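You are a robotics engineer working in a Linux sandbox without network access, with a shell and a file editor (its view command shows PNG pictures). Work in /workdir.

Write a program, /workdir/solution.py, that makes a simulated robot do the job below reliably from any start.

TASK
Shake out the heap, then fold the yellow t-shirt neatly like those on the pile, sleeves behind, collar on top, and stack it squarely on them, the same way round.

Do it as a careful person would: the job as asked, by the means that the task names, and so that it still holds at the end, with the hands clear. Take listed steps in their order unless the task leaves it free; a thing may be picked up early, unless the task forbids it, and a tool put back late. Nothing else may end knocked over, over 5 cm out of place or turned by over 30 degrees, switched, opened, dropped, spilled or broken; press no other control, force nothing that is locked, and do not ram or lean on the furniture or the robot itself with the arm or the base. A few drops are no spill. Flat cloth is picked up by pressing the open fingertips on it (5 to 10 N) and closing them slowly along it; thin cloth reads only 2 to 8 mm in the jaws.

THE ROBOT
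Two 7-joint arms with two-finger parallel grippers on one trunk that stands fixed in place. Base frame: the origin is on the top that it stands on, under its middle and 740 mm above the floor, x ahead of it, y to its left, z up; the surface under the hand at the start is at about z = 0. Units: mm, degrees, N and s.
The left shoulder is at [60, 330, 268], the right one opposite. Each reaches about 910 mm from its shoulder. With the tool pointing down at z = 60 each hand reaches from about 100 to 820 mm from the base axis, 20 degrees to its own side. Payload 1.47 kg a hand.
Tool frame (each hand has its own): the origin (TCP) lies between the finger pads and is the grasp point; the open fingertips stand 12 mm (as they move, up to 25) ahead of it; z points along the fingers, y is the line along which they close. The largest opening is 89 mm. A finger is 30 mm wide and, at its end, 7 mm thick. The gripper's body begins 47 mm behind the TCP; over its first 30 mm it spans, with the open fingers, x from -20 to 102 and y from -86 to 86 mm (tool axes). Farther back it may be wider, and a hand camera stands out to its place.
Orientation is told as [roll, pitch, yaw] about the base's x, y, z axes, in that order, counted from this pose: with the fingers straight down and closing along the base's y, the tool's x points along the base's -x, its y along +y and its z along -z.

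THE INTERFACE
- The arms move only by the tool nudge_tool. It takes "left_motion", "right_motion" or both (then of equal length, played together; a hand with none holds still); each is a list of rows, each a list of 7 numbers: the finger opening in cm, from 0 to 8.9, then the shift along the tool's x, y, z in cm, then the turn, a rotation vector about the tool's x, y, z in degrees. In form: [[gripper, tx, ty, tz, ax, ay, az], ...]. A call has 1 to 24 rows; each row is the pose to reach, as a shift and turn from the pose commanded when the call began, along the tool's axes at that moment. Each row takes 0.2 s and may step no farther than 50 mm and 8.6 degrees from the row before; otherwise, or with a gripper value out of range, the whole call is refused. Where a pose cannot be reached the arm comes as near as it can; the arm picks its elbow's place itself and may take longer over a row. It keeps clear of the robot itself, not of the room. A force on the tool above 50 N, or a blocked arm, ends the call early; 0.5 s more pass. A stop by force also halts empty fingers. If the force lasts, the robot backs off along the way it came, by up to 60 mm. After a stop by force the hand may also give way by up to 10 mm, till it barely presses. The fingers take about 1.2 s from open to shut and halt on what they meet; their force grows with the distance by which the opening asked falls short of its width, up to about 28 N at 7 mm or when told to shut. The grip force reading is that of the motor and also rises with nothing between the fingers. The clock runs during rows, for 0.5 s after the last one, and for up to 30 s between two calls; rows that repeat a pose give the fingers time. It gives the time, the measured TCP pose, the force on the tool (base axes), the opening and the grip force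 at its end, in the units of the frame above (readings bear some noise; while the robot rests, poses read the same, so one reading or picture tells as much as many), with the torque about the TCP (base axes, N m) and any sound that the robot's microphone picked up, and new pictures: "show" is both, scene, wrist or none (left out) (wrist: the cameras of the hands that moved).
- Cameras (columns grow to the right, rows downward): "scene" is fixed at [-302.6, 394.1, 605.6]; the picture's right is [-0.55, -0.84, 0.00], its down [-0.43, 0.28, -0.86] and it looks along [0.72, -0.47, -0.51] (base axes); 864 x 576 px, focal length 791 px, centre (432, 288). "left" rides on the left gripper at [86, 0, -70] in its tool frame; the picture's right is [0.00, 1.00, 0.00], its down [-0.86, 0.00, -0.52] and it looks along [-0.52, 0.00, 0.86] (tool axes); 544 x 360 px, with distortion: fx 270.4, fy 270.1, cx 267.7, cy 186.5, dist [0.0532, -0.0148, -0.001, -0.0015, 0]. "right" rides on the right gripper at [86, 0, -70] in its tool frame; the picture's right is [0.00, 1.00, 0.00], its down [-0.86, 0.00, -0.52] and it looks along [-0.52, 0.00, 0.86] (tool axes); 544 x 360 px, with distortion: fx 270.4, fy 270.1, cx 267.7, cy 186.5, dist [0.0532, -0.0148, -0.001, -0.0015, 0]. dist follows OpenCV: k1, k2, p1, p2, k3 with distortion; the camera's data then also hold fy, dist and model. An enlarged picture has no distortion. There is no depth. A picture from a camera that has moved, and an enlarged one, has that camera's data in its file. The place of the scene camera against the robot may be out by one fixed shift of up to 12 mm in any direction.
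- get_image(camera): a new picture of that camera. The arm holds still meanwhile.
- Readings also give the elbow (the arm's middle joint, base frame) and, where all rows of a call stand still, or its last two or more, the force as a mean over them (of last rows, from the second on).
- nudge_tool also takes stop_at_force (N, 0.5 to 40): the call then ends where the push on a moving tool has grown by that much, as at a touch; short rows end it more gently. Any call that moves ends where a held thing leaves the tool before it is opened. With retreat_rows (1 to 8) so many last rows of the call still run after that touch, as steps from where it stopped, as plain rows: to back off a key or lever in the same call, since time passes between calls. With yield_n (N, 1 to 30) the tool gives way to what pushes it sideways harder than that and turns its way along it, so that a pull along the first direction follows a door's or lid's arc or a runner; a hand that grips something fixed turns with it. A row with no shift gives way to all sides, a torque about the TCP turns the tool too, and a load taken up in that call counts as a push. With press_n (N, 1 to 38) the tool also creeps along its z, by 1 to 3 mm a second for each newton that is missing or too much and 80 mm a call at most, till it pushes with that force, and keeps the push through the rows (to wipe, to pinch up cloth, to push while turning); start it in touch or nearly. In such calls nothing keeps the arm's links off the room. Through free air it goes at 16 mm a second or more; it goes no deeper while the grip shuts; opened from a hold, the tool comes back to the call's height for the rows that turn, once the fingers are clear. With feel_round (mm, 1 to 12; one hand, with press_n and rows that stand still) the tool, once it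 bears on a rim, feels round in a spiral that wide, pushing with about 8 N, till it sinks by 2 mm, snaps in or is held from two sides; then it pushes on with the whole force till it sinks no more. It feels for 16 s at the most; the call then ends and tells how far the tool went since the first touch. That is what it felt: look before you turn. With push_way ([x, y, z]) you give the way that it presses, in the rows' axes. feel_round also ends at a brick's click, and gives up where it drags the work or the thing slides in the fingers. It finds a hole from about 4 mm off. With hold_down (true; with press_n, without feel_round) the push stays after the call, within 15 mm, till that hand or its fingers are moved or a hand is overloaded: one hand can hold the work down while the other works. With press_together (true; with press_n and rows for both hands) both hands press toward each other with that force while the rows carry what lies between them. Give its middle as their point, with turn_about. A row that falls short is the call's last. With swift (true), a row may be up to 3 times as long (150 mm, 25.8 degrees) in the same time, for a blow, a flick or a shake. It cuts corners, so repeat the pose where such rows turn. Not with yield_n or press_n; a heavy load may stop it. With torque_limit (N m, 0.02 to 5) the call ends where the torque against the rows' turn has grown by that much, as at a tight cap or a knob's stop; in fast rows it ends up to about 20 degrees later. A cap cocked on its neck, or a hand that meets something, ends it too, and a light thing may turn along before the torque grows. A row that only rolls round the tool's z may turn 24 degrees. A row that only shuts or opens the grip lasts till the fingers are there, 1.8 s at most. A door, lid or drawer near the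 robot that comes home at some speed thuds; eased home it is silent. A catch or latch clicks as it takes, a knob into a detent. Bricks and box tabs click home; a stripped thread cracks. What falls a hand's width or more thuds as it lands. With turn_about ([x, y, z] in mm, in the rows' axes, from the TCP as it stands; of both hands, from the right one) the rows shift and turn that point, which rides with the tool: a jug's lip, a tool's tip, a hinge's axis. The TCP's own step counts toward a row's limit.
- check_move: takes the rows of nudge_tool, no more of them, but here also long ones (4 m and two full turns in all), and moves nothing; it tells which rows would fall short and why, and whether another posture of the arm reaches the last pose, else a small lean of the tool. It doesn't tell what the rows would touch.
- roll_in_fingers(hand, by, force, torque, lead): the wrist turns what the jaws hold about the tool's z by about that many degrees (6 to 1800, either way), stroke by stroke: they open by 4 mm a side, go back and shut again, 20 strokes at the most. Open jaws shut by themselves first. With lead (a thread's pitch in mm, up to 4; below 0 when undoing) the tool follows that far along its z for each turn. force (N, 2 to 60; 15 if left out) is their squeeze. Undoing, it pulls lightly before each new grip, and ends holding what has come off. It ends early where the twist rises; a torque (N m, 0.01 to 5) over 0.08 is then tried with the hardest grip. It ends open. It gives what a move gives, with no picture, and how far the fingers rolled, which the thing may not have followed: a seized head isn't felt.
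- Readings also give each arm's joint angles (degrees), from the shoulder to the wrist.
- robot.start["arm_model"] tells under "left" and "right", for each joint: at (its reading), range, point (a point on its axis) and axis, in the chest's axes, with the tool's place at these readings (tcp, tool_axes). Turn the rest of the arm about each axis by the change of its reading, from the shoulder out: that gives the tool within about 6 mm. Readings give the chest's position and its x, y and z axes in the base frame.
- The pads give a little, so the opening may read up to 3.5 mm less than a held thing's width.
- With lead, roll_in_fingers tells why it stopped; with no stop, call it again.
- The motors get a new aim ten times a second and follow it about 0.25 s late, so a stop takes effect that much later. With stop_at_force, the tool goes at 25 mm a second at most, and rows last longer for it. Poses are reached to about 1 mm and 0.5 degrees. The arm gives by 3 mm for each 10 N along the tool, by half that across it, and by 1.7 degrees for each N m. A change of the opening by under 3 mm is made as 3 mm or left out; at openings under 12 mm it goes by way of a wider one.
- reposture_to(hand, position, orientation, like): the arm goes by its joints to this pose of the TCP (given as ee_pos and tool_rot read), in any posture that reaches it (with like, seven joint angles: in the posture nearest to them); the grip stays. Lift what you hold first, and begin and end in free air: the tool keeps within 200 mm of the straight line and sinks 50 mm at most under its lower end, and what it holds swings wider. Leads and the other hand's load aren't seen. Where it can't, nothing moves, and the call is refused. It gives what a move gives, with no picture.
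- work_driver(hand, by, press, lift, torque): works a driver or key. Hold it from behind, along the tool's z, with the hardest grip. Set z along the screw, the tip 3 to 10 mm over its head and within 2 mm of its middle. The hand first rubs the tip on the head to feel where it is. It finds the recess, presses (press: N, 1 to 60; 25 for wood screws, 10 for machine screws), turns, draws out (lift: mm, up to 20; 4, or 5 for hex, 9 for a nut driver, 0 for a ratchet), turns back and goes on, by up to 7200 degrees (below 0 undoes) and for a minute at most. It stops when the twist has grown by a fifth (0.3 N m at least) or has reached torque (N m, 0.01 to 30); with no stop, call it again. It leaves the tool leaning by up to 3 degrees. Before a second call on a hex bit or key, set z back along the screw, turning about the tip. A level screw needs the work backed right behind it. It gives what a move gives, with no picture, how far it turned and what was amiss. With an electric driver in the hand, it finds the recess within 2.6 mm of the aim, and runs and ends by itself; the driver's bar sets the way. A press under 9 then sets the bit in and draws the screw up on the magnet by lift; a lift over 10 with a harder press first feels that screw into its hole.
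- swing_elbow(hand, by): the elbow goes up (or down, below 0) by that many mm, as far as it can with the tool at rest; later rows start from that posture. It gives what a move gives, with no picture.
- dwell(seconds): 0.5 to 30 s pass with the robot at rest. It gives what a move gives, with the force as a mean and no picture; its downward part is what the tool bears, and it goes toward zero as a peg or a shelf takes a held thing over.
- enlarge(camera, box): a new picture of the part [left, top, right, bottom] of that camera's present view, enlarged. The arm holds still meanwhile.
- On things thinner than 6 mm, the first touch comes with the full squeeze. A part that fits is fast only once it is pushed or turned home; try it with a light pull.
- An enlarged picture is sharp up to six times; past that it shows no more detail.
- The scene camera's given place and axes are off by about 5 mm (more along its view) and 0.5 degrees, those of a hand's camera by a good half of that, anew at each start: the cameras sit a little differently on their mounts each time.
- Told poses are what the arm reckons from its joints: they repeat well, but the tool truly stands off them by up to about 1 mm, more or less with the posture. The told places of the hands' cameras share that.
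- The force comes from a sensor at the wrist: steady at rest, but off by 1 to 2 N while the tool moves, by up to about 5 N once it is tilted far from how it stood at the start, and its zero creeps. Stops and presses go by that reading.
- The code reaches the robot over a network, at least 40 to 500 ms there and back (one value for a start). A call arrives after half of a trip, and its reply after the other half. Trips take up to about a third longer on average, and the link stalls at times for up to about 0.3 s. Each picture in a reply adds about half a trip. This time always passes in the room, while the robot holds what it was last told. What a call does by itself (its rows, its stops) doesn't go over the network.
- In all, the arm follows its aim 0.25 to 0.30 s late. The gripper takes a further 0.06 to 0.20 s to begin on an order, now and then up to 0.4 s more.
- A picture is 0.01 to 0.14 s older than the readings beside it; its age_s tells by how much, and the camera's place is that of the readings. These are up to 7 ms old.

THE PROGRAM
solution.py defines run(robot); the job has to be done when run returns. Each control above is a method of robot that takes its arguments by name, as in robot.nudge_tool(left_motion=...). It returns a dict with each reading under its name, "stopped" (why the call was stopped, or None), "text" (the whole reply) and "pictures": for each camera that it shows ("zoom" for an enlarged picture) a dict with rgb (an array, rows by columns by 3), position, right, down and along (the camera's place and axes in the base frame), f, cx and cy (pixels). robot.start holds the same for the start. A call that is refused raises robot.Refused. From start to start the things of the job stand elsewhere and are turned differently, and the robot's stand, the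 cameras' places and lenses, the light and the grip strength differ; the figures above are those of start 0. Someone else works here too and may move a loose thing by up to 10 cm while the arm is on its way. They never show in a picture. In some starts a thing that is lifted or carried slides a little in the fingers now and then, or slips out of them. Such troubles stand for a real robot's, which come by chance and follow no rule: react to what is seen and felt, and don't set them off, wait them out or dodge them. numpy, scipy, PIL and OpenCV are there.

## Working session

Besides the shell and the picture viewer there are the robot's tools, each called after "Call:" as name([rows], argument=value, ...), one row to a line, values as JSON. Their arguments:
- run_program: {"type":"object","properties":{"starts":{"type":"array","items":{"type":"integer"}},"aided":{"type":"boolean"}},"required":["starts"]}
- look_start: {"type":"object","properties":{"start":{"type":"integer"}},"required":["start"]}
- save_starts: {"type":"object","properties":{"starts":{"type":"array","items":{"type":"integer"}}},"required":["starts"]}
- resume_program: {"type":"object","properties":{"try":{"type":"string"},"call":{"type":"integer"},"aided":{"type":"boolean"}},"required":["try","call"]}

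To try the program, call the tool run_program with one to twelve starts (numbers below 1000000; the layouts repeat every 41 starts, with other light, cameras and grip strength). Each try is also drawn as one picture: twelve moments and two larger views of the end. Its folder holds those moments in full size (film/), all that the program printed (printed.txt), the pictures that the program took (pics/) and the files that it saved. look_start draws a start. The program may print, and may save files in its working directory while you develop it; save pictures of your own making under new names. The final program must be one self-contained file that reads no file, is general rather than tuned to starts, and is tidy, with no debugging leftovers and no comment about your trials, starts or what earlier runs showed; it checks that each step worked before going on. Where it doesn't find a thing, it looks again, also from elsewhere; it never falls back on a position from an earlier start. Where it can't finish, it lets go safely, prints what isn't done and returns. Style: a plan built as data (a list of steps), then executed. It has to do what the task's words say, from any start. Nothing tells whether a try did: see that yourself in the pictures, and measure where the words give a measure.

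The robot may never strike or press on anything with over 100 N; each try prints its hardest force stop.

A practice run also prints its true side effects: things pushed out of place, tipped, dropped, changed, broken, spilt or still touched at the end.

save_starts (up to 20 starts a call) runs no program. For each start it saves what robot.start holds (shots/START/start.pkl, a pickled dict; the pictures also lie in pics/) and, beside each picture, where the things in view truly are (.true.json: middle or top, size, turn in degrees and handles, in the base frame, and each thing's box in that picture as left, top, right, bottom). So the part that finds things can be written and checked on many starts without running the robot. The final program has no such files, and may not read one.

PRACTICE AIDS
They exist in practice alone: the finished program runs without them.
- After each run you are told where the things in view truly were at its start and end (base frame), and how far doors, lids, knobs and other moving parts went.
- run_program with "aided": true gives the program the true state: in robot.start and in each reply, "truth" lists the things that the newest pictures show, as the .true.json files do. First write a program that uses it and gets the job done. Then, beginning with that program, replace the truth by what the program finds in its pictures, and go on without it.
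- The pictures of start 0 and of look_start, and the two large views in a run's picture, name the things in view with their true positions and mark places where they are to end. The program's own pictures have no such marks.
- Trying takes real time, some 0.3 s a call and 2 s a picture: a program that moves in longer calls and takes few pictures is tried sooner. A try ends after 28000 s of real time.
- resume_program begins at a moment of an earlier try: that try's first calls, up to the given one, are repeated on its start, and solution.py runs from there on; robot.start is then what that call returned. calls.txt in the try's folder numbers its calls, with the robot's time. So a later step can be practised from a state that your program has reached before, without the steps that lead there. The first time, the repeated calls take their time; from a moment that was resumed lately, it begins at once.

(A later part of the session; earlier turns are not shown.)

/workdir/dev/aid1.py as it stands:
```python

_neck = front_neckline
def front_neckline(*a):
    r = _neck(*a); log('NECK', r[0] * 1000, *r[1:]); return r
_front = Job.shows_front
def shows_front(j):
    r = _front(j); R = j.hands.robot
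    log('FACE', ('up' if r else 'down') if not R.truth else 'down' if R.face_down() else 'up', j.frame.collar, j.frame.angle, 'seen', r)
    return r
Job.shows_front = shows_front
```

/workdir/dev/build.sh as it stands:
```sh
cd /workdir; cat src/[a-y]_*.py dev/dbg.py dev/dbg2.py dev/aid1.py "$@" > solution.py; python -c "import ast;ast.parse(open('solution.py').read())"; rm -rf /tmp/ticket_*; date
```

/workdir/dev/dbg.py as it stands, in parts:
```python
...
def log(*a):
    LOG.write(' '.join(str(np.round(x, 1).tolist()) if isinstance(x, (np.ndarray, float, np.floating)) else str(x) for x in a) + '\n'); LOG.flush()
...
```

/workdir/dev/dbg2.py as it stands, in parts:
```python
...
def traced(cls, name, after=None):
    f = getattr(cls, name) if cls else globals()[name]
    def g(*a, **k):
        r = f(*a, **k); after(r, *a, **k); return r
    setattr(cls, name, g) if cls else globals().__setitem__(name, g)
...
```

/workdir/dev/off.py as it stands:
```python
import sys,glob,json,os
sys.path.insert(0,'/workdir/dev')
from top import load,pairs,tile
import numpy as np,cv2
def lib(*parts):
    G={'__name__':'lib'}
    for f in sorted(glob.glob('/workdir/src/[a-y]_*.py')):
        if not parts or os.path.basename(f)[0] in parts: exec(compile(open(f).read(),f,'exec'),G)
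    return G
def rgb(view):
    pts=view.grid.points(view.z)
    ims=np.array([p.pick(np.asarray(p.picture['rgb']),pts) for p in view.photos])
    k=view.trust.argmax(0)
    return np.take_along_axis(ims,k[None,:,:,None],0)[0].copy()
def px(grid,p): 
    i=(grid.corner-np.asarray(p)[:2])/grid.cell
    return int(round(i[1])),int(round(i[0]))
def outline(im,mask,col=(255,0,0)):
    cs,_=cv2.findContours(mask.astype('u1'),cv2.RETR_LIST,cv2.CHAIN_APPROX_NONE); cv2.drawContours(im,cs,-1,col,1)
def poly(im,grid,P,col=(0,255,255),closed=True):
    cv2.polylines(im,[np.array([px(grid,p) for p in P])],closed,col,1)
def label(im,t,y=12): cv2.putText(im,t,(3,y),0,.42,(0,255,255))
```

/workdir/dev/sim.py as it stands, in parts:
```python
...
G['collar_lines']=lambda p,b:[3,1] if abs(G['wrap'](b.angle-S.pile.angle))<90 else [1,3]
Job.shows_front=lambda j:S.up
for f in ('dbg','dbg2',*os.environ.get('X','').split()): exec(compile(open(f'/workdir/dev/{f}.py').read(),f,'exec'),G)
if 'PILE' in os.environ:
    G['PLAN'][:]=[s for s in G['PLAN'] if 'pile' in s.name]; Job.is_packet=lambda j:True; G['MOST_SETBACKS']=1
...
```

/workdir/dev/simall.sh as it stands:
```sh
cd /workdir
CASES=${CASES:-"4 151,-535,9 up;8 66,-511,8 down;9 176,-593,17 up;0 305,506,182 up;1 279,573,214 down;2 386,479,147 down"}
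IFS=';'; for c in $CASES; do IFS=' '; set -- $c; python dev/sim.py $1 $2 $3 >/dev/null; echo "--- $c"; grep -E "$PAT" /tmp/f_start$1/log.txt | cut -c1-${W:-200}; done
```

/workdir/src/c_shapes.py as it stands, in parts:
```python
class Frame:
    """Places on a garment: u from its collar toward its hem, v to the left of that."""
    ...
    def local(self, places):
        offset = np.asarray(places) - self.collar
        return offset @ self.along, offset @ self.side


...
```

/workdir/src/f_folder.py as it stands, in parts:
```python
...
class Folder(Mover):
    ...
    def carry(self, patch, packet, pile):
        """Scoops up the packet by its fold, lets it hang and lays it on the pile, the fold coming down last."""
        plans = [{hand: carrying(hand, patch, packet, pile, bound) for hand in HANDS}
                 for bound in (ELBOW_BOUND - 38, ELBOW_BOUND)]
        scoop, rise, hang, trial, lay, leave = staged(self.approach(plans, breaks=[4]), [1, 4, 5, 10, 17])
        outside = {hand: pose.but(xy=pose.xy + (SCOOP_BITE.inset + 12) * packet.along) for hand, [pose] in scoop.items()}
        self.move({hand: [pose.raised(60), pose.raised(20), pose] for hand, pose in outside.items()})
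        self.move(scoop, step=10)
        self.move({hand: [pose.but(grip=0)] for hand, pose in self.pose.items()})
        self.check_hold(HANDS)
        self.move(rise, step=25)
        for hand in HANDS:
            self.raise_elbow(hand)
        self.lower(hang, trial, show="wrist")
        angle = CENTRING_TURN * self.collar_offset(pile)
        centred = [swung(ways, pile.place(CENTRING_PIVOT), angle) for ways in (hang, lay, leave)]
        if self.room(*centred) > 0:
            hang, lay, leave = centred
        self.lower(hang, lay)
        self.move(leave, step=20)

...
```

```bash
cd /workdir && python - <<'E'
import re
s=open('dev/sim.py').read()
if 'collar_offset' not in s:
    s=s.replace("Job.shows_front=lambda j:S.up\n","Job.shows_front=lambda j:S.up\nFolder.collar_offset=lambda s,p:float(os.environ.get('OFF',30))\n")
    open('dev/sim.py','w').write(s)
E
time (X=v4 PAT='why|PRINT|FAILED|Error|END|LEFT|Trace' bash dev/simall.sh); OFF=-30 CASES="8 66,-511,8 down;1 279,573,214 down" X=v4 PAT='why|PRINT|FAILED|Error|END|LEFT|Trace' bash dev/simall.sh; grep -n "===== stack" -A40 /tmp/f_start1/log.txt | cut -c1-260
```

```text
--- 4 151,-535,9 up
END
--- 8 66,-511,8 down
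END
--- 9 176,-593,17 up
END
--- 0 305,506,182 up
END
--- 1 279,573,214 down
END
--- 2 386,479,147 down
END
--- 8 66,-511,8 down
END
--- 1 279,573,214 down
END
167:===== stack the shirt
168-#132 [5s t=230.2] nudge {'show': 'wrist', 'swift': True}  | l [330, 110, 440] [0, 26, 0] F[0.0, 0.0, 0.0] w89.0 e94 j17,-3,12,84,15,121,-147 | r [330, -110, 440] [0, 26, 0] F[0.0, 0.0, 0.0] w89.0 e100 j73,-3,-42,84,13,120,-144
169-#133 [5s t=230.2] repos {'like': [71, -3, -40, 84, 13, 120, -144]}  | l [330, 110, 440] [0, 26, 0] F[0.0, 0.0, 0.0] w89.0 e99 j71,-3,-40,84,13,120,-144
170-LOOK [226.2, 0.0] 37084
171-BLOCK [226.2, 0.0] 0.0 199.5 184.0
172-PACKET True 199.5 184.0 101.0
173-    rooms [6, 6, 6, 6, -30, 23] 0.6s
174-#135 [5s t=235.7] nudge {'swift': True}  | l [303, 70, 127] [-45, -5, -88] F[0.0, 0.0, 0.0] w50.0 e168 j33,15,-3,120,26,85,108 | r [303, -70, 127] [45, -5, 88] F[0.0, 0.0, 0.0] w50.0 e167 j34,15,-4,120,26,85,108
175-#136 [5s t=237.0] nudge   | l [337, 70, 42] [-45, -5, -88] F[0.0, 0.0, 0.0] w50.0 e224 j32,30,-3,114,26,77,103 | r [337, -70, 42] [45, -5, 88] F[0.0, 0.0, 0.0] w50.0 e222 j33,30,-4,114,27,78,103
176-#137 [5s t=238.5] nudge   | l [303, 70, 42] [-45, -5, -88] F[0.0, 0.0, 0.0] w50.0 e206 j33,25,-2,121,28,74,103 | r [303, -70, 42] [45, -5, 88] F[0.0, 0.0, 0.0] w50.0 e205 j34,25,-3,121,28,74,103
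177-#138 [5s t=239.4] nudge   | l [303, 70, 42] [-45, -5, -88] F[0.0, 0.0, 0.0] w4 e206 j33,25,-2,121,28,74,103 | r [303, -70, 42] [45, -5, 88] F[0.0, 0.0, 0.0] w4 e205 j34,25,-3,121,28,74,103
178-#139 [5s t=242.7] nudge   | l [303, 73, 320] [-18, -5, -89] F[0.0, 0.0, 0.0] w4 e37 j37,-16,0,117,15,90,125 | r [303, -73, 320] [18, -5, 89] F[0.0, 0.0, 0.0] w4 e39 j38,-16,-2,118,14,90,125
179-#140 [5s t=247.0] nudge   | l [500, 327, 319] [0, -5, -87] F[0.0, 0.0, 0.0] w4 e72 j22,-8,-22,111,2,77,93 | r [501, 181, 320] [-18, -4, 94] F[0.0, 0.0, 0.0] w4 e179 j50,29,5,67,-14,69,144
180-#141 [6s t=250.1] nudge {'show': 'wrist'}  | l [327, 317, 189] [-6, -5, -87] F[0.0, 0.0, 0.0] w4 e-59 j18,-36,-18,153,-5,67,99 | r [332, 171, 188] [0, -5, 93] F[0.0, 0.0, 0.0] w4 e142 j50,18,12,102,-1,56,149
181-#142 [6s t=253.6] nudge   | l [505, 307, 319] [0, -5, -91] F[0.0, 0.0, 0.0] w4 e78 j24,-7,-22,109,2,77,91 | r [496, 162, 320] [-18, -4, 90] F[0.0, 0.0, 0.0] w4 e170 j49,25,5,73,-15,68,147
182-#143 [6s t=257.9] nudge   | l [275, 309, 84] [-10, -4, -90] F[0.0, 0.0, 0.0] w4 e-37 j19,-31,-20,169,-7,51,97 | r [270, 163, 83] [0, -5, 89] F[0.0, 0.0, 0.0] w4 e140 j54,21,13,117,-4,38,160
183-#144 [6s t=261.2] nudge   | l [254, 309, 191] [-24, -4, -90] F[0.0, 0.0, 0.0] w36.0 e-49 j20,-34,-17,151,-3,85,98 | r [243, 164, 183] [0, -5, 89] F[0.0, 0.0, 0.0] w36.0 e107 j55,10,15,114,-1,52,161
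184-#146 [6s t=265.7] nudge {'swift': True}  | r [400, -300, 400] [-4, 9, -25] F[0.0, 0.0, 0.0] w89.0 e50 j61,-24,-42,103,-12,104,-135
185-#147 [6s t=265.7] repos {'like': [6, -1, 0, 89, 8, 119, -162]}  | l [399, 257, 400] [0, 28, 10] F[0.0, 0.0, 0.0] w36.0 e108 j6,-1,0,89,8,119,-162
186-#148 [6s t=266.6] nudge {'show': 'wrist'}  | l [399, 257, 400] [0, 28, 10] F[0.0, 0.0, 0.0] w89.0 e108 j6,-1,0,89,8,119,-162
187-BLOCK [355.4, 249.8] 183.0 217.7 174.9
188-    piles [([350.0, 562.0, 31.0], 165.0), ([359.0, 562.0, 10.0], 163.0)]
189-STACK [355.4, 249.8] -177.0 217.7 174.9 over 50.0
190-CHECK stack the shirt ok
191-===== push the pile back
192-#149 [6s t=266.6] repos {'like': [6, -1, 0, 89, 8, 119, -162]}  | l [399, 257, 400] [0, 28, 10] F[0.0, 0.0, 0.0] w89.0 e108 j6,-1,0,89,8,119,-162
193-#150 [6s t=267.5] nudge {'show': 'wrist'}  | l [399, 257, 400] [0, 28, 10] F[0.0, 0.0, 0.0] w89.0 e108 j6,-1,0,89,8,119,-162
194-BLOCK [355.4, 249.8] 183.0 217.7 174.9
195-    piles [([350.0, 562.0, 31.0], 165.0), ([359.0, 562.0, 10.0], 163.0)]
196-PILE [355.2, 249.8] -177.0
197-PUSH 270 [355.2, 249.8] -177.0 -> [278.7, 573.1] -145.9 r 305.1
198-#151 [6s t=267.5] repos {'like': [35, -14, 0, 144, 0, 50, -52]}  | l [362, 121, 155] [0, 0, 93] F[0.0, 0.0, 0.0] w89.0 e44 j35,-14,0,144,0,50,-52
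199-#153 [6s t=269.0] nudge   | l [362, 121, 15] [0, -4, 93] F[0.0, 0.0, 0.0] w89.0 e139 j35,9,1,148,-8,26,-45
200-#154 [6s t=272.5] nudge   | l [362, 368, 15] [0, -4, 111] F[0.0, 0.0, 0.0] w89.0 e109 j13,-1,-20,162,-12,21,-64
201-#155 [7s t=275.8] nudge   | l [348, 471, 155] [8, -1, 124] F[0.0, 0.0, 0.0] w89.0 e7 j3,-20,-28,146,-10,60,-73
202-#156 [7s t=275.8] repos {'like': [-57, 4, 0, 84, 9, 120, -161]}  | l [292, 615, 400] [0, 28, 73] F[0.0, 0.0, 0.0] w89.0 e98 j-57,4,0,84,9,120,-161
203-#157 [7s t=276.7] nudge {'show': 'wrist'}  | l [292, 615, 400] [0, 28, 73] F[0.0, 0.0, 0.0] w89.0 e98 j-57,4,0,84,9,120,-161
204-BLOCK [278.7, 573.1] 214.1 216.6 174.1
205-    piles [([350.0, 562.0, 31.0], 165.0), ([359.0, 562.0, 10.0], 163.0)]
206-PILE [278.5, 573.0] -145.9
207-CHECK push the pile back ok
real	0m59.113s
user	0m58.103s
sys	0m0.753s
```

```bash
cd /workdir && cat dev/v5.py | head -80; cat dev/lateral.py; python dev/edges.py runs/044_* runs/045_* 2>/dev/null | tail -40
```

```text
MOST_SETBACKS = 3
VARIANTS = {'base': {}, 'inside': dict(out=-25), 'inside40': dict(out=-40), 'low': dict(bulge=-0.25), 'arc': dict(bulge=0.8), 'slow': dict(step=11), 'fast': dict(step=48), 'spread': dict(wide=7), 'narrow': dict(wide=-3),
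            'left': dict(v=-20), 'right': dict(v=20), 'jiggle': dict(jiggle=1), 'sym': dict(sym=1)}
def carry(self, patch, packet, pile, top):
    lean, opening, depth, length, low = 45, 50, 22, PACKET_LENGTH, top + 16
    half, out = packet.width / 2 - 24, packet.along
    turn = wrap(pile.angle - packet.angle, 0, 180)
    fold, high = packet.place(packet.length / 2), top + length + 30
    end = pile.place(length / 2 - 26, 4)
    start = end - pile.along * (length + 12)
    letting_go = [(2, 1, 14), (5, 2, 20), (8, 3, 26), (11, 4, 32), (14, 5, 36), (17, 6, 36), (32, 12, 36), (34, 35, 36), (27, 100, 36)]

    def station(hand, elbow_bound, middle, z, turned=turn, lean=0, grip=0, wide=3):
        side = SIDE[hand]
        ahead = heading(packet.angle + turned)
        xy, yaw = middle + side * (half + wide) * across(ahead), packet.angle + turned - 90
        pose = self.touching(xy, z, yaw, lean * ahead + 5 * side * across(ahead), grip)
        return self.touching(xy, z, yaw, eased(hand, pose, elbow_bound=elbow_bound).lean, grip)

    def way(hand, elbow_bound):
        side = SIDE[hand]; at = partial(station, hand, elbow_bound)
        under = patch.edge(packet.place(0, side * half), out) - out * (depth + opening / 2 * np.cos(np.radians(lean)))
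        scoop = self.touching(under, 2, packet.angle - 90, lean * out + 5 * side * across(out), opening)
        rise = [at(fold - 20 * out, 45, 0, lean), at(fold - 40 * out, 0.7 * length, 0, 30), at(fold - 30 * out, high, 0, 18)]
        fall = [at(start + (end - start) * share, low + (top + length - low) * (1 - share) * (1 + 0.3 * share))
                for share in np.linspace(0, 1, 7)]
        off = [at(end + shift * pile.along, low + up, grip=grip) for shift, up, grip in letting_go]
        return [scoop, *rise, at(start, high), *fall, *off]

    plans = [{hand: way(hand, bound) for hand in HANDS} for bound in (ELBOW_BOUND - 38, ELBOW_BOUND)]
    ways = self.approach(plans, breaks=[4])
    bound = ELBOW_BOUND - 38 if np.allclose(ways['left'][11].lean, plans[0]['left'][11].lean) else ELBOW_BOUND
    wind = {hand: ways[hand][0].yaw - plans[0][hand][0].yaw for hand in HANDS}
    before = {hand: poses[0].but(xy=poses[0].xy + (depth + 12) * out) for hand, poses in ways.items()}
    self.move({hand: [pose.raised(60), pose.raised(20), pose] for hand, pose in before.items()})
    self.move({hand: poses[:1] for hand, poses in ways.items()}, step=10)
    self.move({hand: [pose.but(grip=0)] for hand, pose in self.pose.items()})
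    self.check_hold(HANDS)
    self.move({hand: poses[1:4] for hand, poses in ways.items()}, step=25)
    for hand in HANDS:
        self.raise_elbow(hand)
    self.check_hold(HANDS)
    def watch(tag):
        t = self.robot.truth.get('yellow t-shirt'); f = Frame(pile.middle, pile.angle)
        if t: log('WATCH', tag, np.array([*f.local(np.array(t['neck'])[:2]), t['neck'][2]]), np.array(f.local(np.array(t['own_corners'])[:, :2])).T.round(), t['top_z'], self.robot.n)
    names = list(VARIANTS); np.random.RandomState(START).shuffle(names)
    names = ['base', *names]
    for number, name in enumerate(names):
        P = dict(out=0, bulge=0.3, step=25, wide=3, v=0, jiggle=0, sym=0); P.update(VARIANTS[name])
        first = start - P['out'] * pile.along + P['v'] * across(pile.along)
        def path(hand):
            def at(*a, **k):
                p = station(hand, bound, *a, wide=P['wide'], **k); return p.but(yaw=p.yaw + wind[hand])
            return [at(first, high, lean=-18 * P['sym'])] + [at(first + (end - first) * s, low + (top + length - low) * (1 - s) * (1 + P['bulge'] * s), lean=P['sym'] * (-18 + 28 * s)) for s in np.linspace(0, 1, 7)]
        paths = {hand: path(hand) for hand in HANDS}
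        if self.room(paths) <= 0: log('SKIP', name); continue
        if P['jiggle']:
            self.move({hand: [p[0], p[0].raised(40), p[0], p[0].raised(40), p[0], p[0].raised(40), p[0], p[0]] for hand, p in paths.items()}, swift=True, step=140)
        self.move({hand: p[:1] * 5 for hand, p in paths.items()}, step=25, show='wrist'); watch(name + ' hang')
        if number in (0, 1):
            self.move({hand: p[1:] for hand, p in paths.items()}, step=P['step'], show='wrist')
        else:
            self.move({hand: p[1:6] for hand, p in paths.items()}, step=P['step'], show='wrist'); watch(name + ' mid')
            self.move({hand: p[6:] for hand, p in paths.items()}, step=P['step'], show='wrist')
        watch(name + ' end')
        self.check_hold(HANDS)
        if number < len(names) - 1:
            self.move({hand: [p[5].raised(15), p[3].raised(25), p[0]] for hand, p in paths.items()}, step=45)
    self.move({hand: poses[-len(letting_go):] for hand, poses in ways.items()}, step=20)
Folder.carry = carry
PLAN[-2:] = [Step("stack the shirt", Job.stack_packet, lambda job: True)]
Job.pile_is_home = lambda job: True
# lateral.py runs... : skew of the scoop against the packet, and the neck's offset before and after the carry
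import sys,re; sys.path.insert(0,'/workdir/dev')
from off import *
G=lib(); G.pop('__name__'); globals().update(G)
rows=[]
for r in sys.argv[1:]:
    step=None; before=None; grip=None
    for l in open(r+'/log.txt'):
        if l.startswith('====='): step=l[6:].strip()
        if l.startswith('FIT (1, -1)'): m=re.match(r'FIT \(1, -1\) (\[.*\]) (\S+)',l); fr=Frame(eval(m[1]),float(m[2]))
        if l.startswith('    piles'): piles=eval(l[10:].replace('np.float64',''))
        if l.startswith('    truth'): t=re.match(r'    truth (.*) box (.*) neck (.*) open (\S+) top (\S+)',l)
        if l.startswith('BLOCK'): m=re.match(r'BLOCK (\[.*\]) (\S+) (\S+) (\S+)',l); blk=Block(np.array(eval(m[1])),*map(float,m.groups()[1:]))
        if l.startswith('PACKET') and step=='stack the shirt' and before is None:
            f=Frame(blk.middle,blk.angle); before=(np.array(f.local(np.array(eval(t[3]))[:2])), np.array(f.local(np.array(eval(t[1]))[:,:2])).T, blk); grip=None
        m=re.search(r'\| l (\[.*?\]) .*? w(\S+) .*\| r (\[.*?\]) .*? w(\S+) ',l)
        if m and before is not None and grip is None and float(m[2])<20: grip=np.array([f.local(eval(m[k])[:2]) for k in (1,3)]); ws=(float(m[2]),float(m[4]))
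        w=re.match(r'WATCH base end (\[.*?\])',l)
        if (l.startswith('STACK') or w) and before is not None:
            g=Frame(piles[0][0][:2],piles[0][1]); n=eval(w[1]) if w else g.local(np.array(eval(t[3]))[:2])
            A=abs(wrap(piles[0][1]))>90; s=-1 if A else 1
            d=grip[0]-grip[1]; nk=before[0]-grip.mean(0); dist=[np.hypot(*(before[0]-x)) for x in grip]
            pred=(dist[1]**2-dist[0]**2)/2/np.hypot(*d)
            print(r[5:].ljust(13),'A' if A else 'B','packet %4.1f frame %4.1f'%(before[2].angle,wrap(fr.angle,0,180)),'du %4.0f'%d[0],'neck before %4.0f %4.0f pred %4.0f after %4.0f'%(*nk,pred,s*n[1]),ws,'hem',np.round(before[1][:2].mean(0)))
            if A: rows.append([d[0],nk[1],pred,s*n[1],before[2].angle-wrap(fr.angle,0,180),ws[0]-ws[1]])
            before=None
R=np.array(rows); print(np.corrcoef(R.T)[3].round(2), np.polyfit(R[:,2],R[:,3],1), R.mean(0).round(1), R.std(0).round(1), np.std(R[:,3]-np.polyval(np.polyfit(R[:,2],R[:,3],1),R[:,2])))
A              collarU   foldU collarV   foldV   neckU   neckV   angle collarW   foldW     out      in    seen     top
044_start125      -106     115      -9       0    -114      -8       2     187     182       8     -14      14      81
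044_start48        -95     116     -10      -2    -101     -10       2     177     177       4     -23      16      84
044_start53       -111     106      11      -2    -120       2      -3     197     189      15     -12      19      76
044_start65        -91     122      14       5     -99      19      -2     168     174       9     -25      16      80
044_start84       -115     112     -19      -1    -119     -21       5     174     161      14     -27      17      78
045_start42         29     100     217     284      83     215      54     176     207     293    -103     152      67
045_start47       -112     109      -8       5    -119     -13       3     166     180       8     -19      64      77
045_start55         60     112     206     333      60     205     141     171      89     283     -99     124      65
045_start56        101     103     149     327      46     233    5905       2      71     268     -95     105      64
045_start60       -107     102      12       5    -118      17      -2     186     181      10     -15      86      80
045_start61        -92     116       2      -2    -101       6      -1     165     183       3     -26      84      84
045_start62        -95     108      -1       1    -105       2       1     189     179       1     -20      60      79
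045_start66        -96     110      14       4    -106      10      -3     168     181       4     -25      59      79
045_start89          7     136     236     287      63     282      22     170     185     285    -108     118      73
mean             -58.9   112.0    58.1    88.9   -60.8    67.1   437.4   163.9   167.2    86.1   -43.6    66.8    76.2
sd                71.4     8.8    93.0   138.9    78.8   107.1  1517.0    45.8    37.0   124.2    36.7    44.7     6.3
B              collarU   foldU collarV   foldV   neckU   neckV   angle collarW   foldW     out      in    seen     top
045_start49        -94     111      -4       1    -103      -2       1     188     187       3     -22      60      79
045_start51       -101     113     -17       8    -115      -4       7     190     186      17     -27      71      76
mean             -97.9   112.2   -10.2     4.3  -109.0    -3.1     3.9   189.0   186.2    10.2   -24.7    65.7    77.5
sd                 3.4     1.0     6.6     3.6     5.9     0.9     2.7     0.8     0.3     7.0     2.6     5.4     1.5
```

```bash
cd /workdir && cat >> dev/dbg2.py <<'E'
traced(Folder, 'collar_offset', lambda r, s, pile: (s.robot.truth and log('PEEK', r, np.array(Frame(pile.middle, pile.angle).local(np.array(s.robot.truth['yellow t-shirt']['neck'])[:2])))))
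E
echo "MOST_SETBACKS = 2" > dev/v4.py; bash dev/build.sh dev/v4.py
```

```text
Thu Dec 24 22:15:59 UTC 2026
```

Call:
run_program(starts=[164,165,166,167,169,171,176,183,188,168,182,193], aided=true)

```text
start 164: the program ran to its end; ended at 311 s after 140 calls; force stops 0; side effects: none; picture: runs/047_start164/film.png
truly, at the start (base frame, mm): yellow t-shirt middle [227.0, 42.0, 32.0], its own corners (two of the hem, then the upper outer ends) [[223.0, 121.0, 1.0], [232.0, 49.0, 1.0], [129.0, -7.0, 1.0], [304.0, 97.0, 1.0]], the middle of its top edge [205.0, -42.0, 5.0], 20% lying open; folded yellow t-shirt middle [305.0, 506.0, 31.0], turned -88.0 degrees; folded yellow t-shirt middle [315.0, 511.0, 10.0], turned -90.0 degrees
truly, at the end (base frame, mm): yellow t-shirt middle [296.0, 499.0, 56.0], its own corners (two of the hem, then the upper outer ends) [[364.0, 558.0, 58.0], [347.0, 461.0, 56.0], [332.0, 442.0, 54.0], [316.0, 501.0, 50.0]], the middle of its top edge [429.0, 509.0, 41.0], 31% lying open

start 165: the program ran to its end; ended at 358 s after 154 calls; force stops 0; side effects: none; picture: runs/047_start165/film.png
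truly, at the start (base frame, mm): yellow t-shirt middle [209.0, 48.0, 32.0], its own corners (two of the hem, then the upper outer ends) [[213.0, -31.0, 1.0], [204.0, 41.0, 1.0], [307.0, 97.0, 1.0], [132.0, -7.0, 1.0]], the middle of its top edge [231.0, 132.0, 5.0], 21% lying open; folded yellow t-shirt middle [318.0, 484.0, 31.0], turned -64.0 degrees
truly, at the end (base frame, mm): yellow t-shirt middle [289.0, 472.0, 56.0], its own corners (two of the hem, then the upper outer ends) [[330.0, 559.0, 50.0], [376.0, 453.0, 46.0], [332.0, 446.0, 61.0], [293.0, 519.0, 59.0]], the middle of its top edge [399.0, 534.0, 43.0], 31% lying open

start 166: the program ran to its end; ended at 421 s after 183 calls; force stops 0; side effects: none; picture: runs/047_start166/film.png
truly, at the start (base frame, mm): yellow t-shirt middle [209.0, 48.0, 32.0], its own corners (two of the hem, then the upper outer ends) [[213.0, -31.0, 1.0], [204.0, 41.0, 1.0], [307.0, 98.0, 1.0], [132.0, -7.0, 1.0]], the middle of its top edge [231.0, 132.0, 5.0], 21% lying open; folded yellow t-shirt middle [351.0, 521.0, 31.0], turned -123.0 degrees; folded yellow t-shirt middle [359.0, 523.0, 10.0], turned -126.0 degrees
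truly, at the end (base frame, mm): yellow t-shirt middle [372.0, 531.0, 55.0], its own corners (two of the hem, then the upper outer ends) [[453.0, 531.0, 54.0], [384.0, 456.0, 55.0], [382.0, 488.0, 52.0], [425.0, 518.0, 52.0]], the middle of its top edge [472.0, 463.0, 23.0], 29% lying open; folded yellow t-shirt middle [368.0, 526.0, 31.0], turned -119.0 degrees
turn it face down: it has not come out right

start 167: the program ran to its end; ended at 320 s after 142 calls; force stops 0; side effects: none; picture: runs/047_start167/film.png
truly, at the start (base frame, mm): yellow t-shirt middle [227.0, 42.0, 32.0], its own corners (two of the hem, then the upper outer ends) [[223.0, 121.0, 1.0], [232.0, 49.0, 1.0], [129.0, -7.0, 1.0], [304.0, 97.0, 1.0]], the middle of its top edge [205.0, -42.0, 5.0], 20% lying open; folded yellow t-shirt middle [350.0, 562.0, 31.0], turned -105.0 degrees; folded yellow t-shirt middle [359.0, 562.0, 10.0], turned -107.0 degrees
truly, at the end (base frame, mm): yellow t-shirt middle [337.0, 564.0, 56.0], its own corners (two of the hem, then the upper outer ends) [[418.0, 600.0, 44.0], [379.0, 496.0, 55.0], [365.0, 515.0, 48.0], [366.0, 595.0, 67.0]], the middle of its top edge [467.0, 543.0, 42.0], 31% lying open; folded yellow t-shirt middle [353.0, 561.0, 31.0], turned -103.0 degrees; folded yellow t-shirt middle [362.0, 553.0, 10.0], turned -103.0 degrees

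start 169: the program ran to its end; ended at 372 s after 161 calls; force stops 0; side effects: none; picture: runs/047_start169/film.png
truly, at the start (base frame, mm): yellow t-shirt middle [209.0, 48.0, 32.0], its own corners (two of the hem, then the upper outer ends) [[213.0, -31.0, 1.0], [204.0, 41.0, 1.0], [307.0, 97.0, 1.0], [132.0, -7.0, 1.0]], the middle of its top edge [231.0, 132.0, 5.0], 21% lying open; folded yellow t-shirt middle [358.0, 573.0, 31.0], turned -56.0 degrees; folded yellow t-shirt middle [363.0, 578.0, 10.0], turned -59.0 degrees
truly, at the end (base frame, mm): yellow t-shirt middle [322.0, 555.0, 55.0], its own corners (two of the hem, then the upper outer ends) [[338.0, 637.0, 44.0], [409.0, 541.0, 52.0], [360.0, 551.0, 50.0], [343.0, 619.0, 63.0]], the middle of its top edge [427.0, 634.0, 43.0], 32% lying open; folded yellow t-shirt middle [342.0, 559.0, 31.0], turned -55.0 degrees; folded yellow t-shirt middle [347.0, 558.0, 10.0], turned -56.0 degrees

start 171: the program ran to its end; ended at 445 s after 169 calls; force stops 0; side effects: none; picture: runs/047_start171/film.png
truly, at the start (base frame, mm): yellow t-shirt middle [209.0, 48.0, 32.0], its own corners (two of the hem, then the upper outer ends) [[213.0, -31.0, 1.0], [204.0, 41.0, 1.0], [307.0, 98.0, 1.0], [132.0, -7.0, 1.0]], the middle of its top edge [231.0, 132.0, 5.0], 21% lying open; folded yellow t-shirt middle [279.0, 479.0, 31.0], turned -108.0 degrees; folded yellow t-shirt middle [289.0, 481.0, 10.0], turned -111.0 degrees
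truly, at the end (base frame, mm): yellow t-shirt middle [253.0, 486.0, 56.0], its own corners (two of the hem, then the upper outer ends) [[330.0, 528.0, 54.0], [302.0, 412.0, 44.0], [278.0, 452.0, 60.0], [273.0, 517.0, 52.0]], the middle of its top edge [376.0, 450.0, 43.0], 30% lying open

start 176: the program ran to its end; ended at 343 s after 140 calls; force stops 0; side effects: none; picture: runs/047_start176/film.png
truly, at the start (base frame, mm): yellow t-shirt middle [227.0, 42.0, 32.0], its own corners (two of the hem, then the upper outer ends) [[223.0, 121.0, 1.0], [232.0, 49.0, 1.0], [129.0, -7.0, 1.0], [304.0, 97.0, 1.0]], the middle of its top edge [205.0, -42.0, 5.0], 20% lying open; folded yellow t-shirt middle [386.0, 494.0, 31.0], turned -123.0 degrees; folded yellow t-shirt middle [394.0, 496.0, 10.0], turned -125.0 degrees
truly, at the end (base frame, mm): yellow t-shirt middle [375.0, 495.0, 56.0], its own corners (two of the hem, then the upper outer ends) [[463.0, 497.0, 48.0], [408.0, 433.0, 46.0], [361.0, 437.0, 58.0], [423.0, 517.0, 56.0]], the middle of its top edge [484.0, 413.0, 41.0], 31% lying open; folded yellow t-shirt middle [392.0, 488.0, 31.0], turned -120.0 degrees; folded yellow t-shirt middle [399.0, 486.0, 10.0], turned -120.0 degrees

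start 183: the program ran to its end; ended at 300 s after 140 calls; force stops 0; side effects: none; picture: runs/047_start183/film.png
truly, at the start (base frame, mm): yellow t-shirt middle [227.0, 42.0, 32.0], its own corners (two of the hem, then the upper outer ends) [[223.0, 121.0, 1.0], [232.0, 49.0, 1.0], [129.0, -7.0, 1.0], [304.0, 97.0, 1.0]], the middle of its top edge [205.0, -42.0, 5.0], 20% lying open; folded yellow t-shirt middle [361.0, 521.0, 31.0], turned -86.0 degrees; folded yellow t-shirt middle [373.0, 528.0, 10.0], turned -89.0 degrees
truly, at the end (base frame, mm): yellow t-shirt middle [339.0, 524.0, 56.0], its own corners (two of the hem, then the upper outer ends) [[399.0, 568.0, 45.0], [404.0, 490.0, 47.0], [367.0, 475.0, 60.0], [355.0, 527.0, 48.0]], the middle of its top edge [474.0, 534.0, 35.0], 31% lying open

start 188: the program ran to its end; ended at 442 s after 198 calls; force stops 0; side effects: none; picture: runs/047_start188/film.png
truly, at the start (base frame, mm): yellow t-shirt middle [209.0, 48.0, 32.0], its own corners (two of the hem, then the upper outer ends) [[213.0, -31.0, 1.0], [204.0, 41.0, 1.0], [307.0, 98.0, 1.0], [132.0, -7.0, 1.0]], the middle of its top edge [231.0, 132.0, 5.0], 21% lying open; folded yellow t-shirt middle [302.0, 549.0, 31.0], turned -76.0 degrees; folded yellow t-shirt middle [312.0, 561.0, 10.0], turned -79.0 degrees
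truly, at the end (base frame, mm): yellow t-shirt middle [427.0, 10.0, 13.0], its own corners (two of the hem, then the upper outer ends) [[325.0, -26.0, 2.0], [457.0, -146.0, 18.0], [480.0, -139.0, 10.0], [473.0, 74.0, 3.0]], the middle of its top edge [539.0, 57.0, 7.0], 39% lying open
stack the shirt: it has not come out right
shake out the heap: it has not come out right
Not done: shake out the heap
Not done: spread the shirt
Not done: turn it face down
Not done: fold one side in
Not done: fold the other side in
Not done: fold it in half
Not done: push the pile near
Not done: stack the shirt

start 168: the program ran to its end; ended at 312 s after 122 calls; force stops 0; side effects: none; picture: runs/047_start168/film.png
truly, at the start (base frame, mm): yellow t-shirt middle [223.0, 8.0, 32.0], its own corners (two of the hem, then the upper outer ends) [[227.0, -71.0, 1.0], [218.0, 1.0, 1.0], [321.0, 57.0, 1.0], [146.0, -47.0, 1.0]], the middle of its top edge [245.0, 92.0, 5.0], 20% lying open
truly, at the end (base frame, mm): yellow t-shirt middle [161.0, -543.0, 55.0], its own corners (two of the hem, then the upper outer ends) [[99.0, -585.0, 52.0], [107.0, -529.0, 56.0], [120.0, -507.0, 61.0], [118.0, -565.0, 58.0]], the middle of its top edge [39.0, -559.0, 41.0], 31% lying open; folded yellow t-shirt middle [154.0, -541.0, 31.0], turned 97.0 degrees; folded yellow t-shirt middle [147.0, -546.0, 10.0], turned 96.0 degrees

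start 182: the program ran to its end; ended at 286 s after 120 calls; force stops 0; side effects: none; picture: runs/047_start182/film.png
truly, at the start (base frame, mm): yellow t-shirt middle [223.0, 8.0, 32.0], its own corners (two of the hem, then the upper outer ends) [[227.0, -71.0, 1.0], [218.0, 1.0, 1.0], [321.0, 57.0, 1.0], [146.0, -47.0, 1.0]], the middle of its top edge [245.0, 92.0, 5.0], 20% lying open
truly, at the end (base frame, mm): yellow t-shirt middle [79.0, -519.0, 55.0], its own corners (two of the hem, then the upper outer ends) [[-6.0, -563.0, 46.0], [17.0, -446.0, 50.0], [43.0, -498.0, 54.0], [26.0, -562.0, 52.0]], the middle of its top edge [-38.0, -500.0, 41.0], 31% lying open; folded yellow t-shirt middle [76.0, -515.0, 31.0], turned 82.0 degrees; folded yellow t-shirt middle [73.0, -506.0, 10.0], turned 80.0 degrees

start 193: the program ran to its end; ended at 294 s after 120 calls; force stops 0; side effects: none; picture: runs/047_start193/film.png
truly, at the start (base frame, mm): yellow t-shirt middle [223.0, 8.0, 32.0], its own corners (two of the hem, then the upper outer ends) [[227.0, -71.0, 1.0], [218.0, 1.0, 1.0], [321.0, 57.0, 1.0], [146.0, -47.0, 1.0]], the middle of its top edge [245.0, 92.0, 5.0], 20% lying open
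truly, at the end (base frame, mm): yellow t-shirt middle [108.0, -582.0, 54.0], its own corners (two of the hem, then the upper outer ends) [[46.0, -599.0, 52.0], [69.0, -533.0, 48.0], [65.0, -545.0, 53.0], [69.0, -579.0, 61.0]], the middle of its top edge [-16.0, -555.0, 30.0], 32% lying open; folded yellow t-shirt middle [100.0, -586.0, 31.0], turned 77.0 degrees; folded yellow t-shirt middle [96.0, -580.0, 10.0], turned 75.0 degrees
```

```bash
cd /workdir; python dev/edges.py runs/047_*; for r in runs/047_*; do echo "$r: $(grep -A1 -B1 -E '^PEEK' $r/log.txt | grep -E 'NECK|PEEK' | tr '\n' ' ') || $(grep -B6 '^STACK' $r/log.txt | grep -E '^NECK|^STACK' | tr '\n' ' ')"; done; python dev/stacks.py runs/047_*
```

```text
A              collarU   foldU collarV   foldV   neckU   neckV   angle collarW   foldW     out      in    seen     top
047_start164      -110     113       3       5    -118       2       0     178     173      -0     -13      50      77
047_start165       -94     118      -6       7    -104      -2       3     189     171       8     -26      54      76
047_start166      -119      97      -0      -3    -121      10      -1     177     175       8     -20      91      78
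047_start167      -104     112      -1       4    -115      -7       1     188     172       0     -14      61      76
047_start169      -100     114      -9       2    -112      -9       3     190     183      10     -24      77      76
047_start171      -100     113       4       5    -106      -7       0     160     184       6     -19      57      79
047_start176      -107     115       7       0    -117      18      -2     177     183       3     -13      95      78
047_start183      -112     112      -2       1    -120       6       1     179     172       0     -10      53      77
047_start188        32     147     234     282      77     234      24     194     185     280    -101     114      69
mean             -90.6   115.7    25.4    33.6   -92.8    27.3     3.4   181.3   177.6    35.0   -26.6    72.5    76.2
sd                43.8    12.4    73.9    87.9    60.4    73.7     7.4     9.6     5.6    86.8    26.7    21.6     2.7
B              collarU   foldU collarV   foldV   neckU   neckV   angle collarW   foldW     out      in    seen     top
047_start168       -99     109     -11       3    -111      -3       4     186     184      10     -27      65      75
047_start182       -98     109      -8      -2    -113       0       2     203     178      15     -20      87      78
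047_start193      -105     114       2       4    -119       6       1     199     178       7     -16      74      75
mean            -101.0   110.8    -5.6     1.8  -114.2     1.1     2.0   195.8   180.0    10.4   -21.2    75.4    76.0
sd                 3.1     2.2     5.7     2.5     3.2     3.5     1.3     7.5     3.1     3.3     4.6     9.1     1.4
runs/047_start164: NECK 46.3 -80 2 PEEK 2 [-126.3, 2.9]  || NECK 55.3 -58 2 STACK [346.2, 243.1] -175.8 235.0 182.7 over 49.6 
runs/047_start165: NECK 62.7 -52 8 PEEK 8 [-111.5, 10.9]  || NECK 62.0 -48 -8 STACK [355.0, 250.8] -176.4 232.0 184.8 over 54.2 
runs/047_start166: NECK 30.1 -82 6 PEEK 6 [-113.0, 12.6]  || NECK 58.6 -72 10 STACK [370.6, 247.7] -177.0 223.3 178.9 over 90.9 
runs/047_start167: NECK 39.4 -74 -10 PEEK -10 [-124.0, -11.6]  || NECK 71.6 -54 -6 STACK [352.3, 246.5] -174.4 236.9 184.3 over 60.7 
runs/047_start168: NECK 26.1 -78 10 PEEK 10 [-120.8, 9.2]  || NECK 63.4 -58 -2 STACK [317.2, -244.8] -0.6 233.1 190.1 over 65.0 
runs/047_start169: NECK 29.3 -78 -6 PEEK -6 [-126.2, -5.2]  || NECK 69.4 -54 -10 STACK [343.1, 247.6] -174.5 238.3 189.5 over 77.0 
runs/047_start171: NECK 44.9 -64 6 PEEK 6 [-120.2, 2.6]  || NECK 66.0 -52 -12 STACK [358.5, 250.5] -176.9 234.8 179.6 over 57.1 
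runs/047_start176: NECK 52.8 -68 6 PEEK 6 [-121.4, 14.7]  || NECK 65.5 -56 20 STACK [350.7, 241.5] -178.5 237.3 182.6 over 95.2 
runs/047_start182: NECK 32.4 -78 0 PEEK 0 [-123.0, 7.8]  || NECK 60.4 -58 8 STACK [312.2, -244.1] -1.4 238.9 196.9 over 87.2 
runs/047_start183: NECK 26.2 -84 22 PEEK 22 [-120.3, 14.9]  || NECK 68.6 -62 4 STACK [363.4, 248.7] -177.9 240.0 182.9 over 53.4 
runs/047_start188: NECK 54.1 -48 -22 PEEK -22 [-99.5, -8.0]  || NECK 63.4 -44 -12 STACK [352.3, 245.1] -173.5 238.7 178.9 over 114.0999984741211 
runs/047_start193: NECK 42.5 -84 -12 PEEK -12 [-123.4, -1.9]  || NECK 67.6 -60 6 STACK [324.8, -239.0] -1.5 238.6 188.3 over 74.1 
047_start164  arc 0.056  -58    2  pile 0.070  -38    0  true neck  -118    2  rough 0.033 top 77.0 over 49.6
047_start165  arc 0.062  -46   -4  pile 0.073  -38   -2  true neck  -104   -2  rough 0.038 top 76.0 over 54.2
047_start166  arc 0.059  -74   12  pile 0.082  -38   -2  true neck  -121   10  rough 0.037 top 78.0 over 90.9
047_start167  arc 0.072  -54   -6  pile 0.081  -38   -2  true neck  -115   -7  rough 0.033 top 76.0 over 60.7
047_start168  arc 0.062  -58   -4  pile 0.079  -40   -2  true neck  -111   -3  rough 0.036 top 75.0 over 65.0
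047_start169  arc 0.068  -54  -10  pile 0.077  -38   -2  true neck  -112   -9  rough 0.032 top 76.0 over 77.0
047_start171  arc 0.067  -52  -12  pile 0.076  -40   -2  true neck  -106   -7  rough 0.036 top 79.0 over 57.1
047_start176  arc 0.066  -58   18  pile 0.079  -38   -2  true neck  -117   18  rough 0.038 top 78.0 over 95.2
047_start182  arc 0.061  -58    8  pile 0.073  -40   -2  true neck  -113    0  rough 0.039 top 78.0 over 87.2
047_start183  arc 0.069  -62    4  pile 0.080  -38   -2  true neck  -120    6  rough 0.035 top 77.0 over 53.4
047_start188  arc 0.069 -100  -30  pile 0.079  -38   -2  true neck  -104   -8  rough 0.101 top 79.0 over 114.0999984741211
047_start193  arc 0.066  -60    6  pile 0.078  -38   -2  true neck  -119    6  rough 0.036 top 75.0 over 74.1
```

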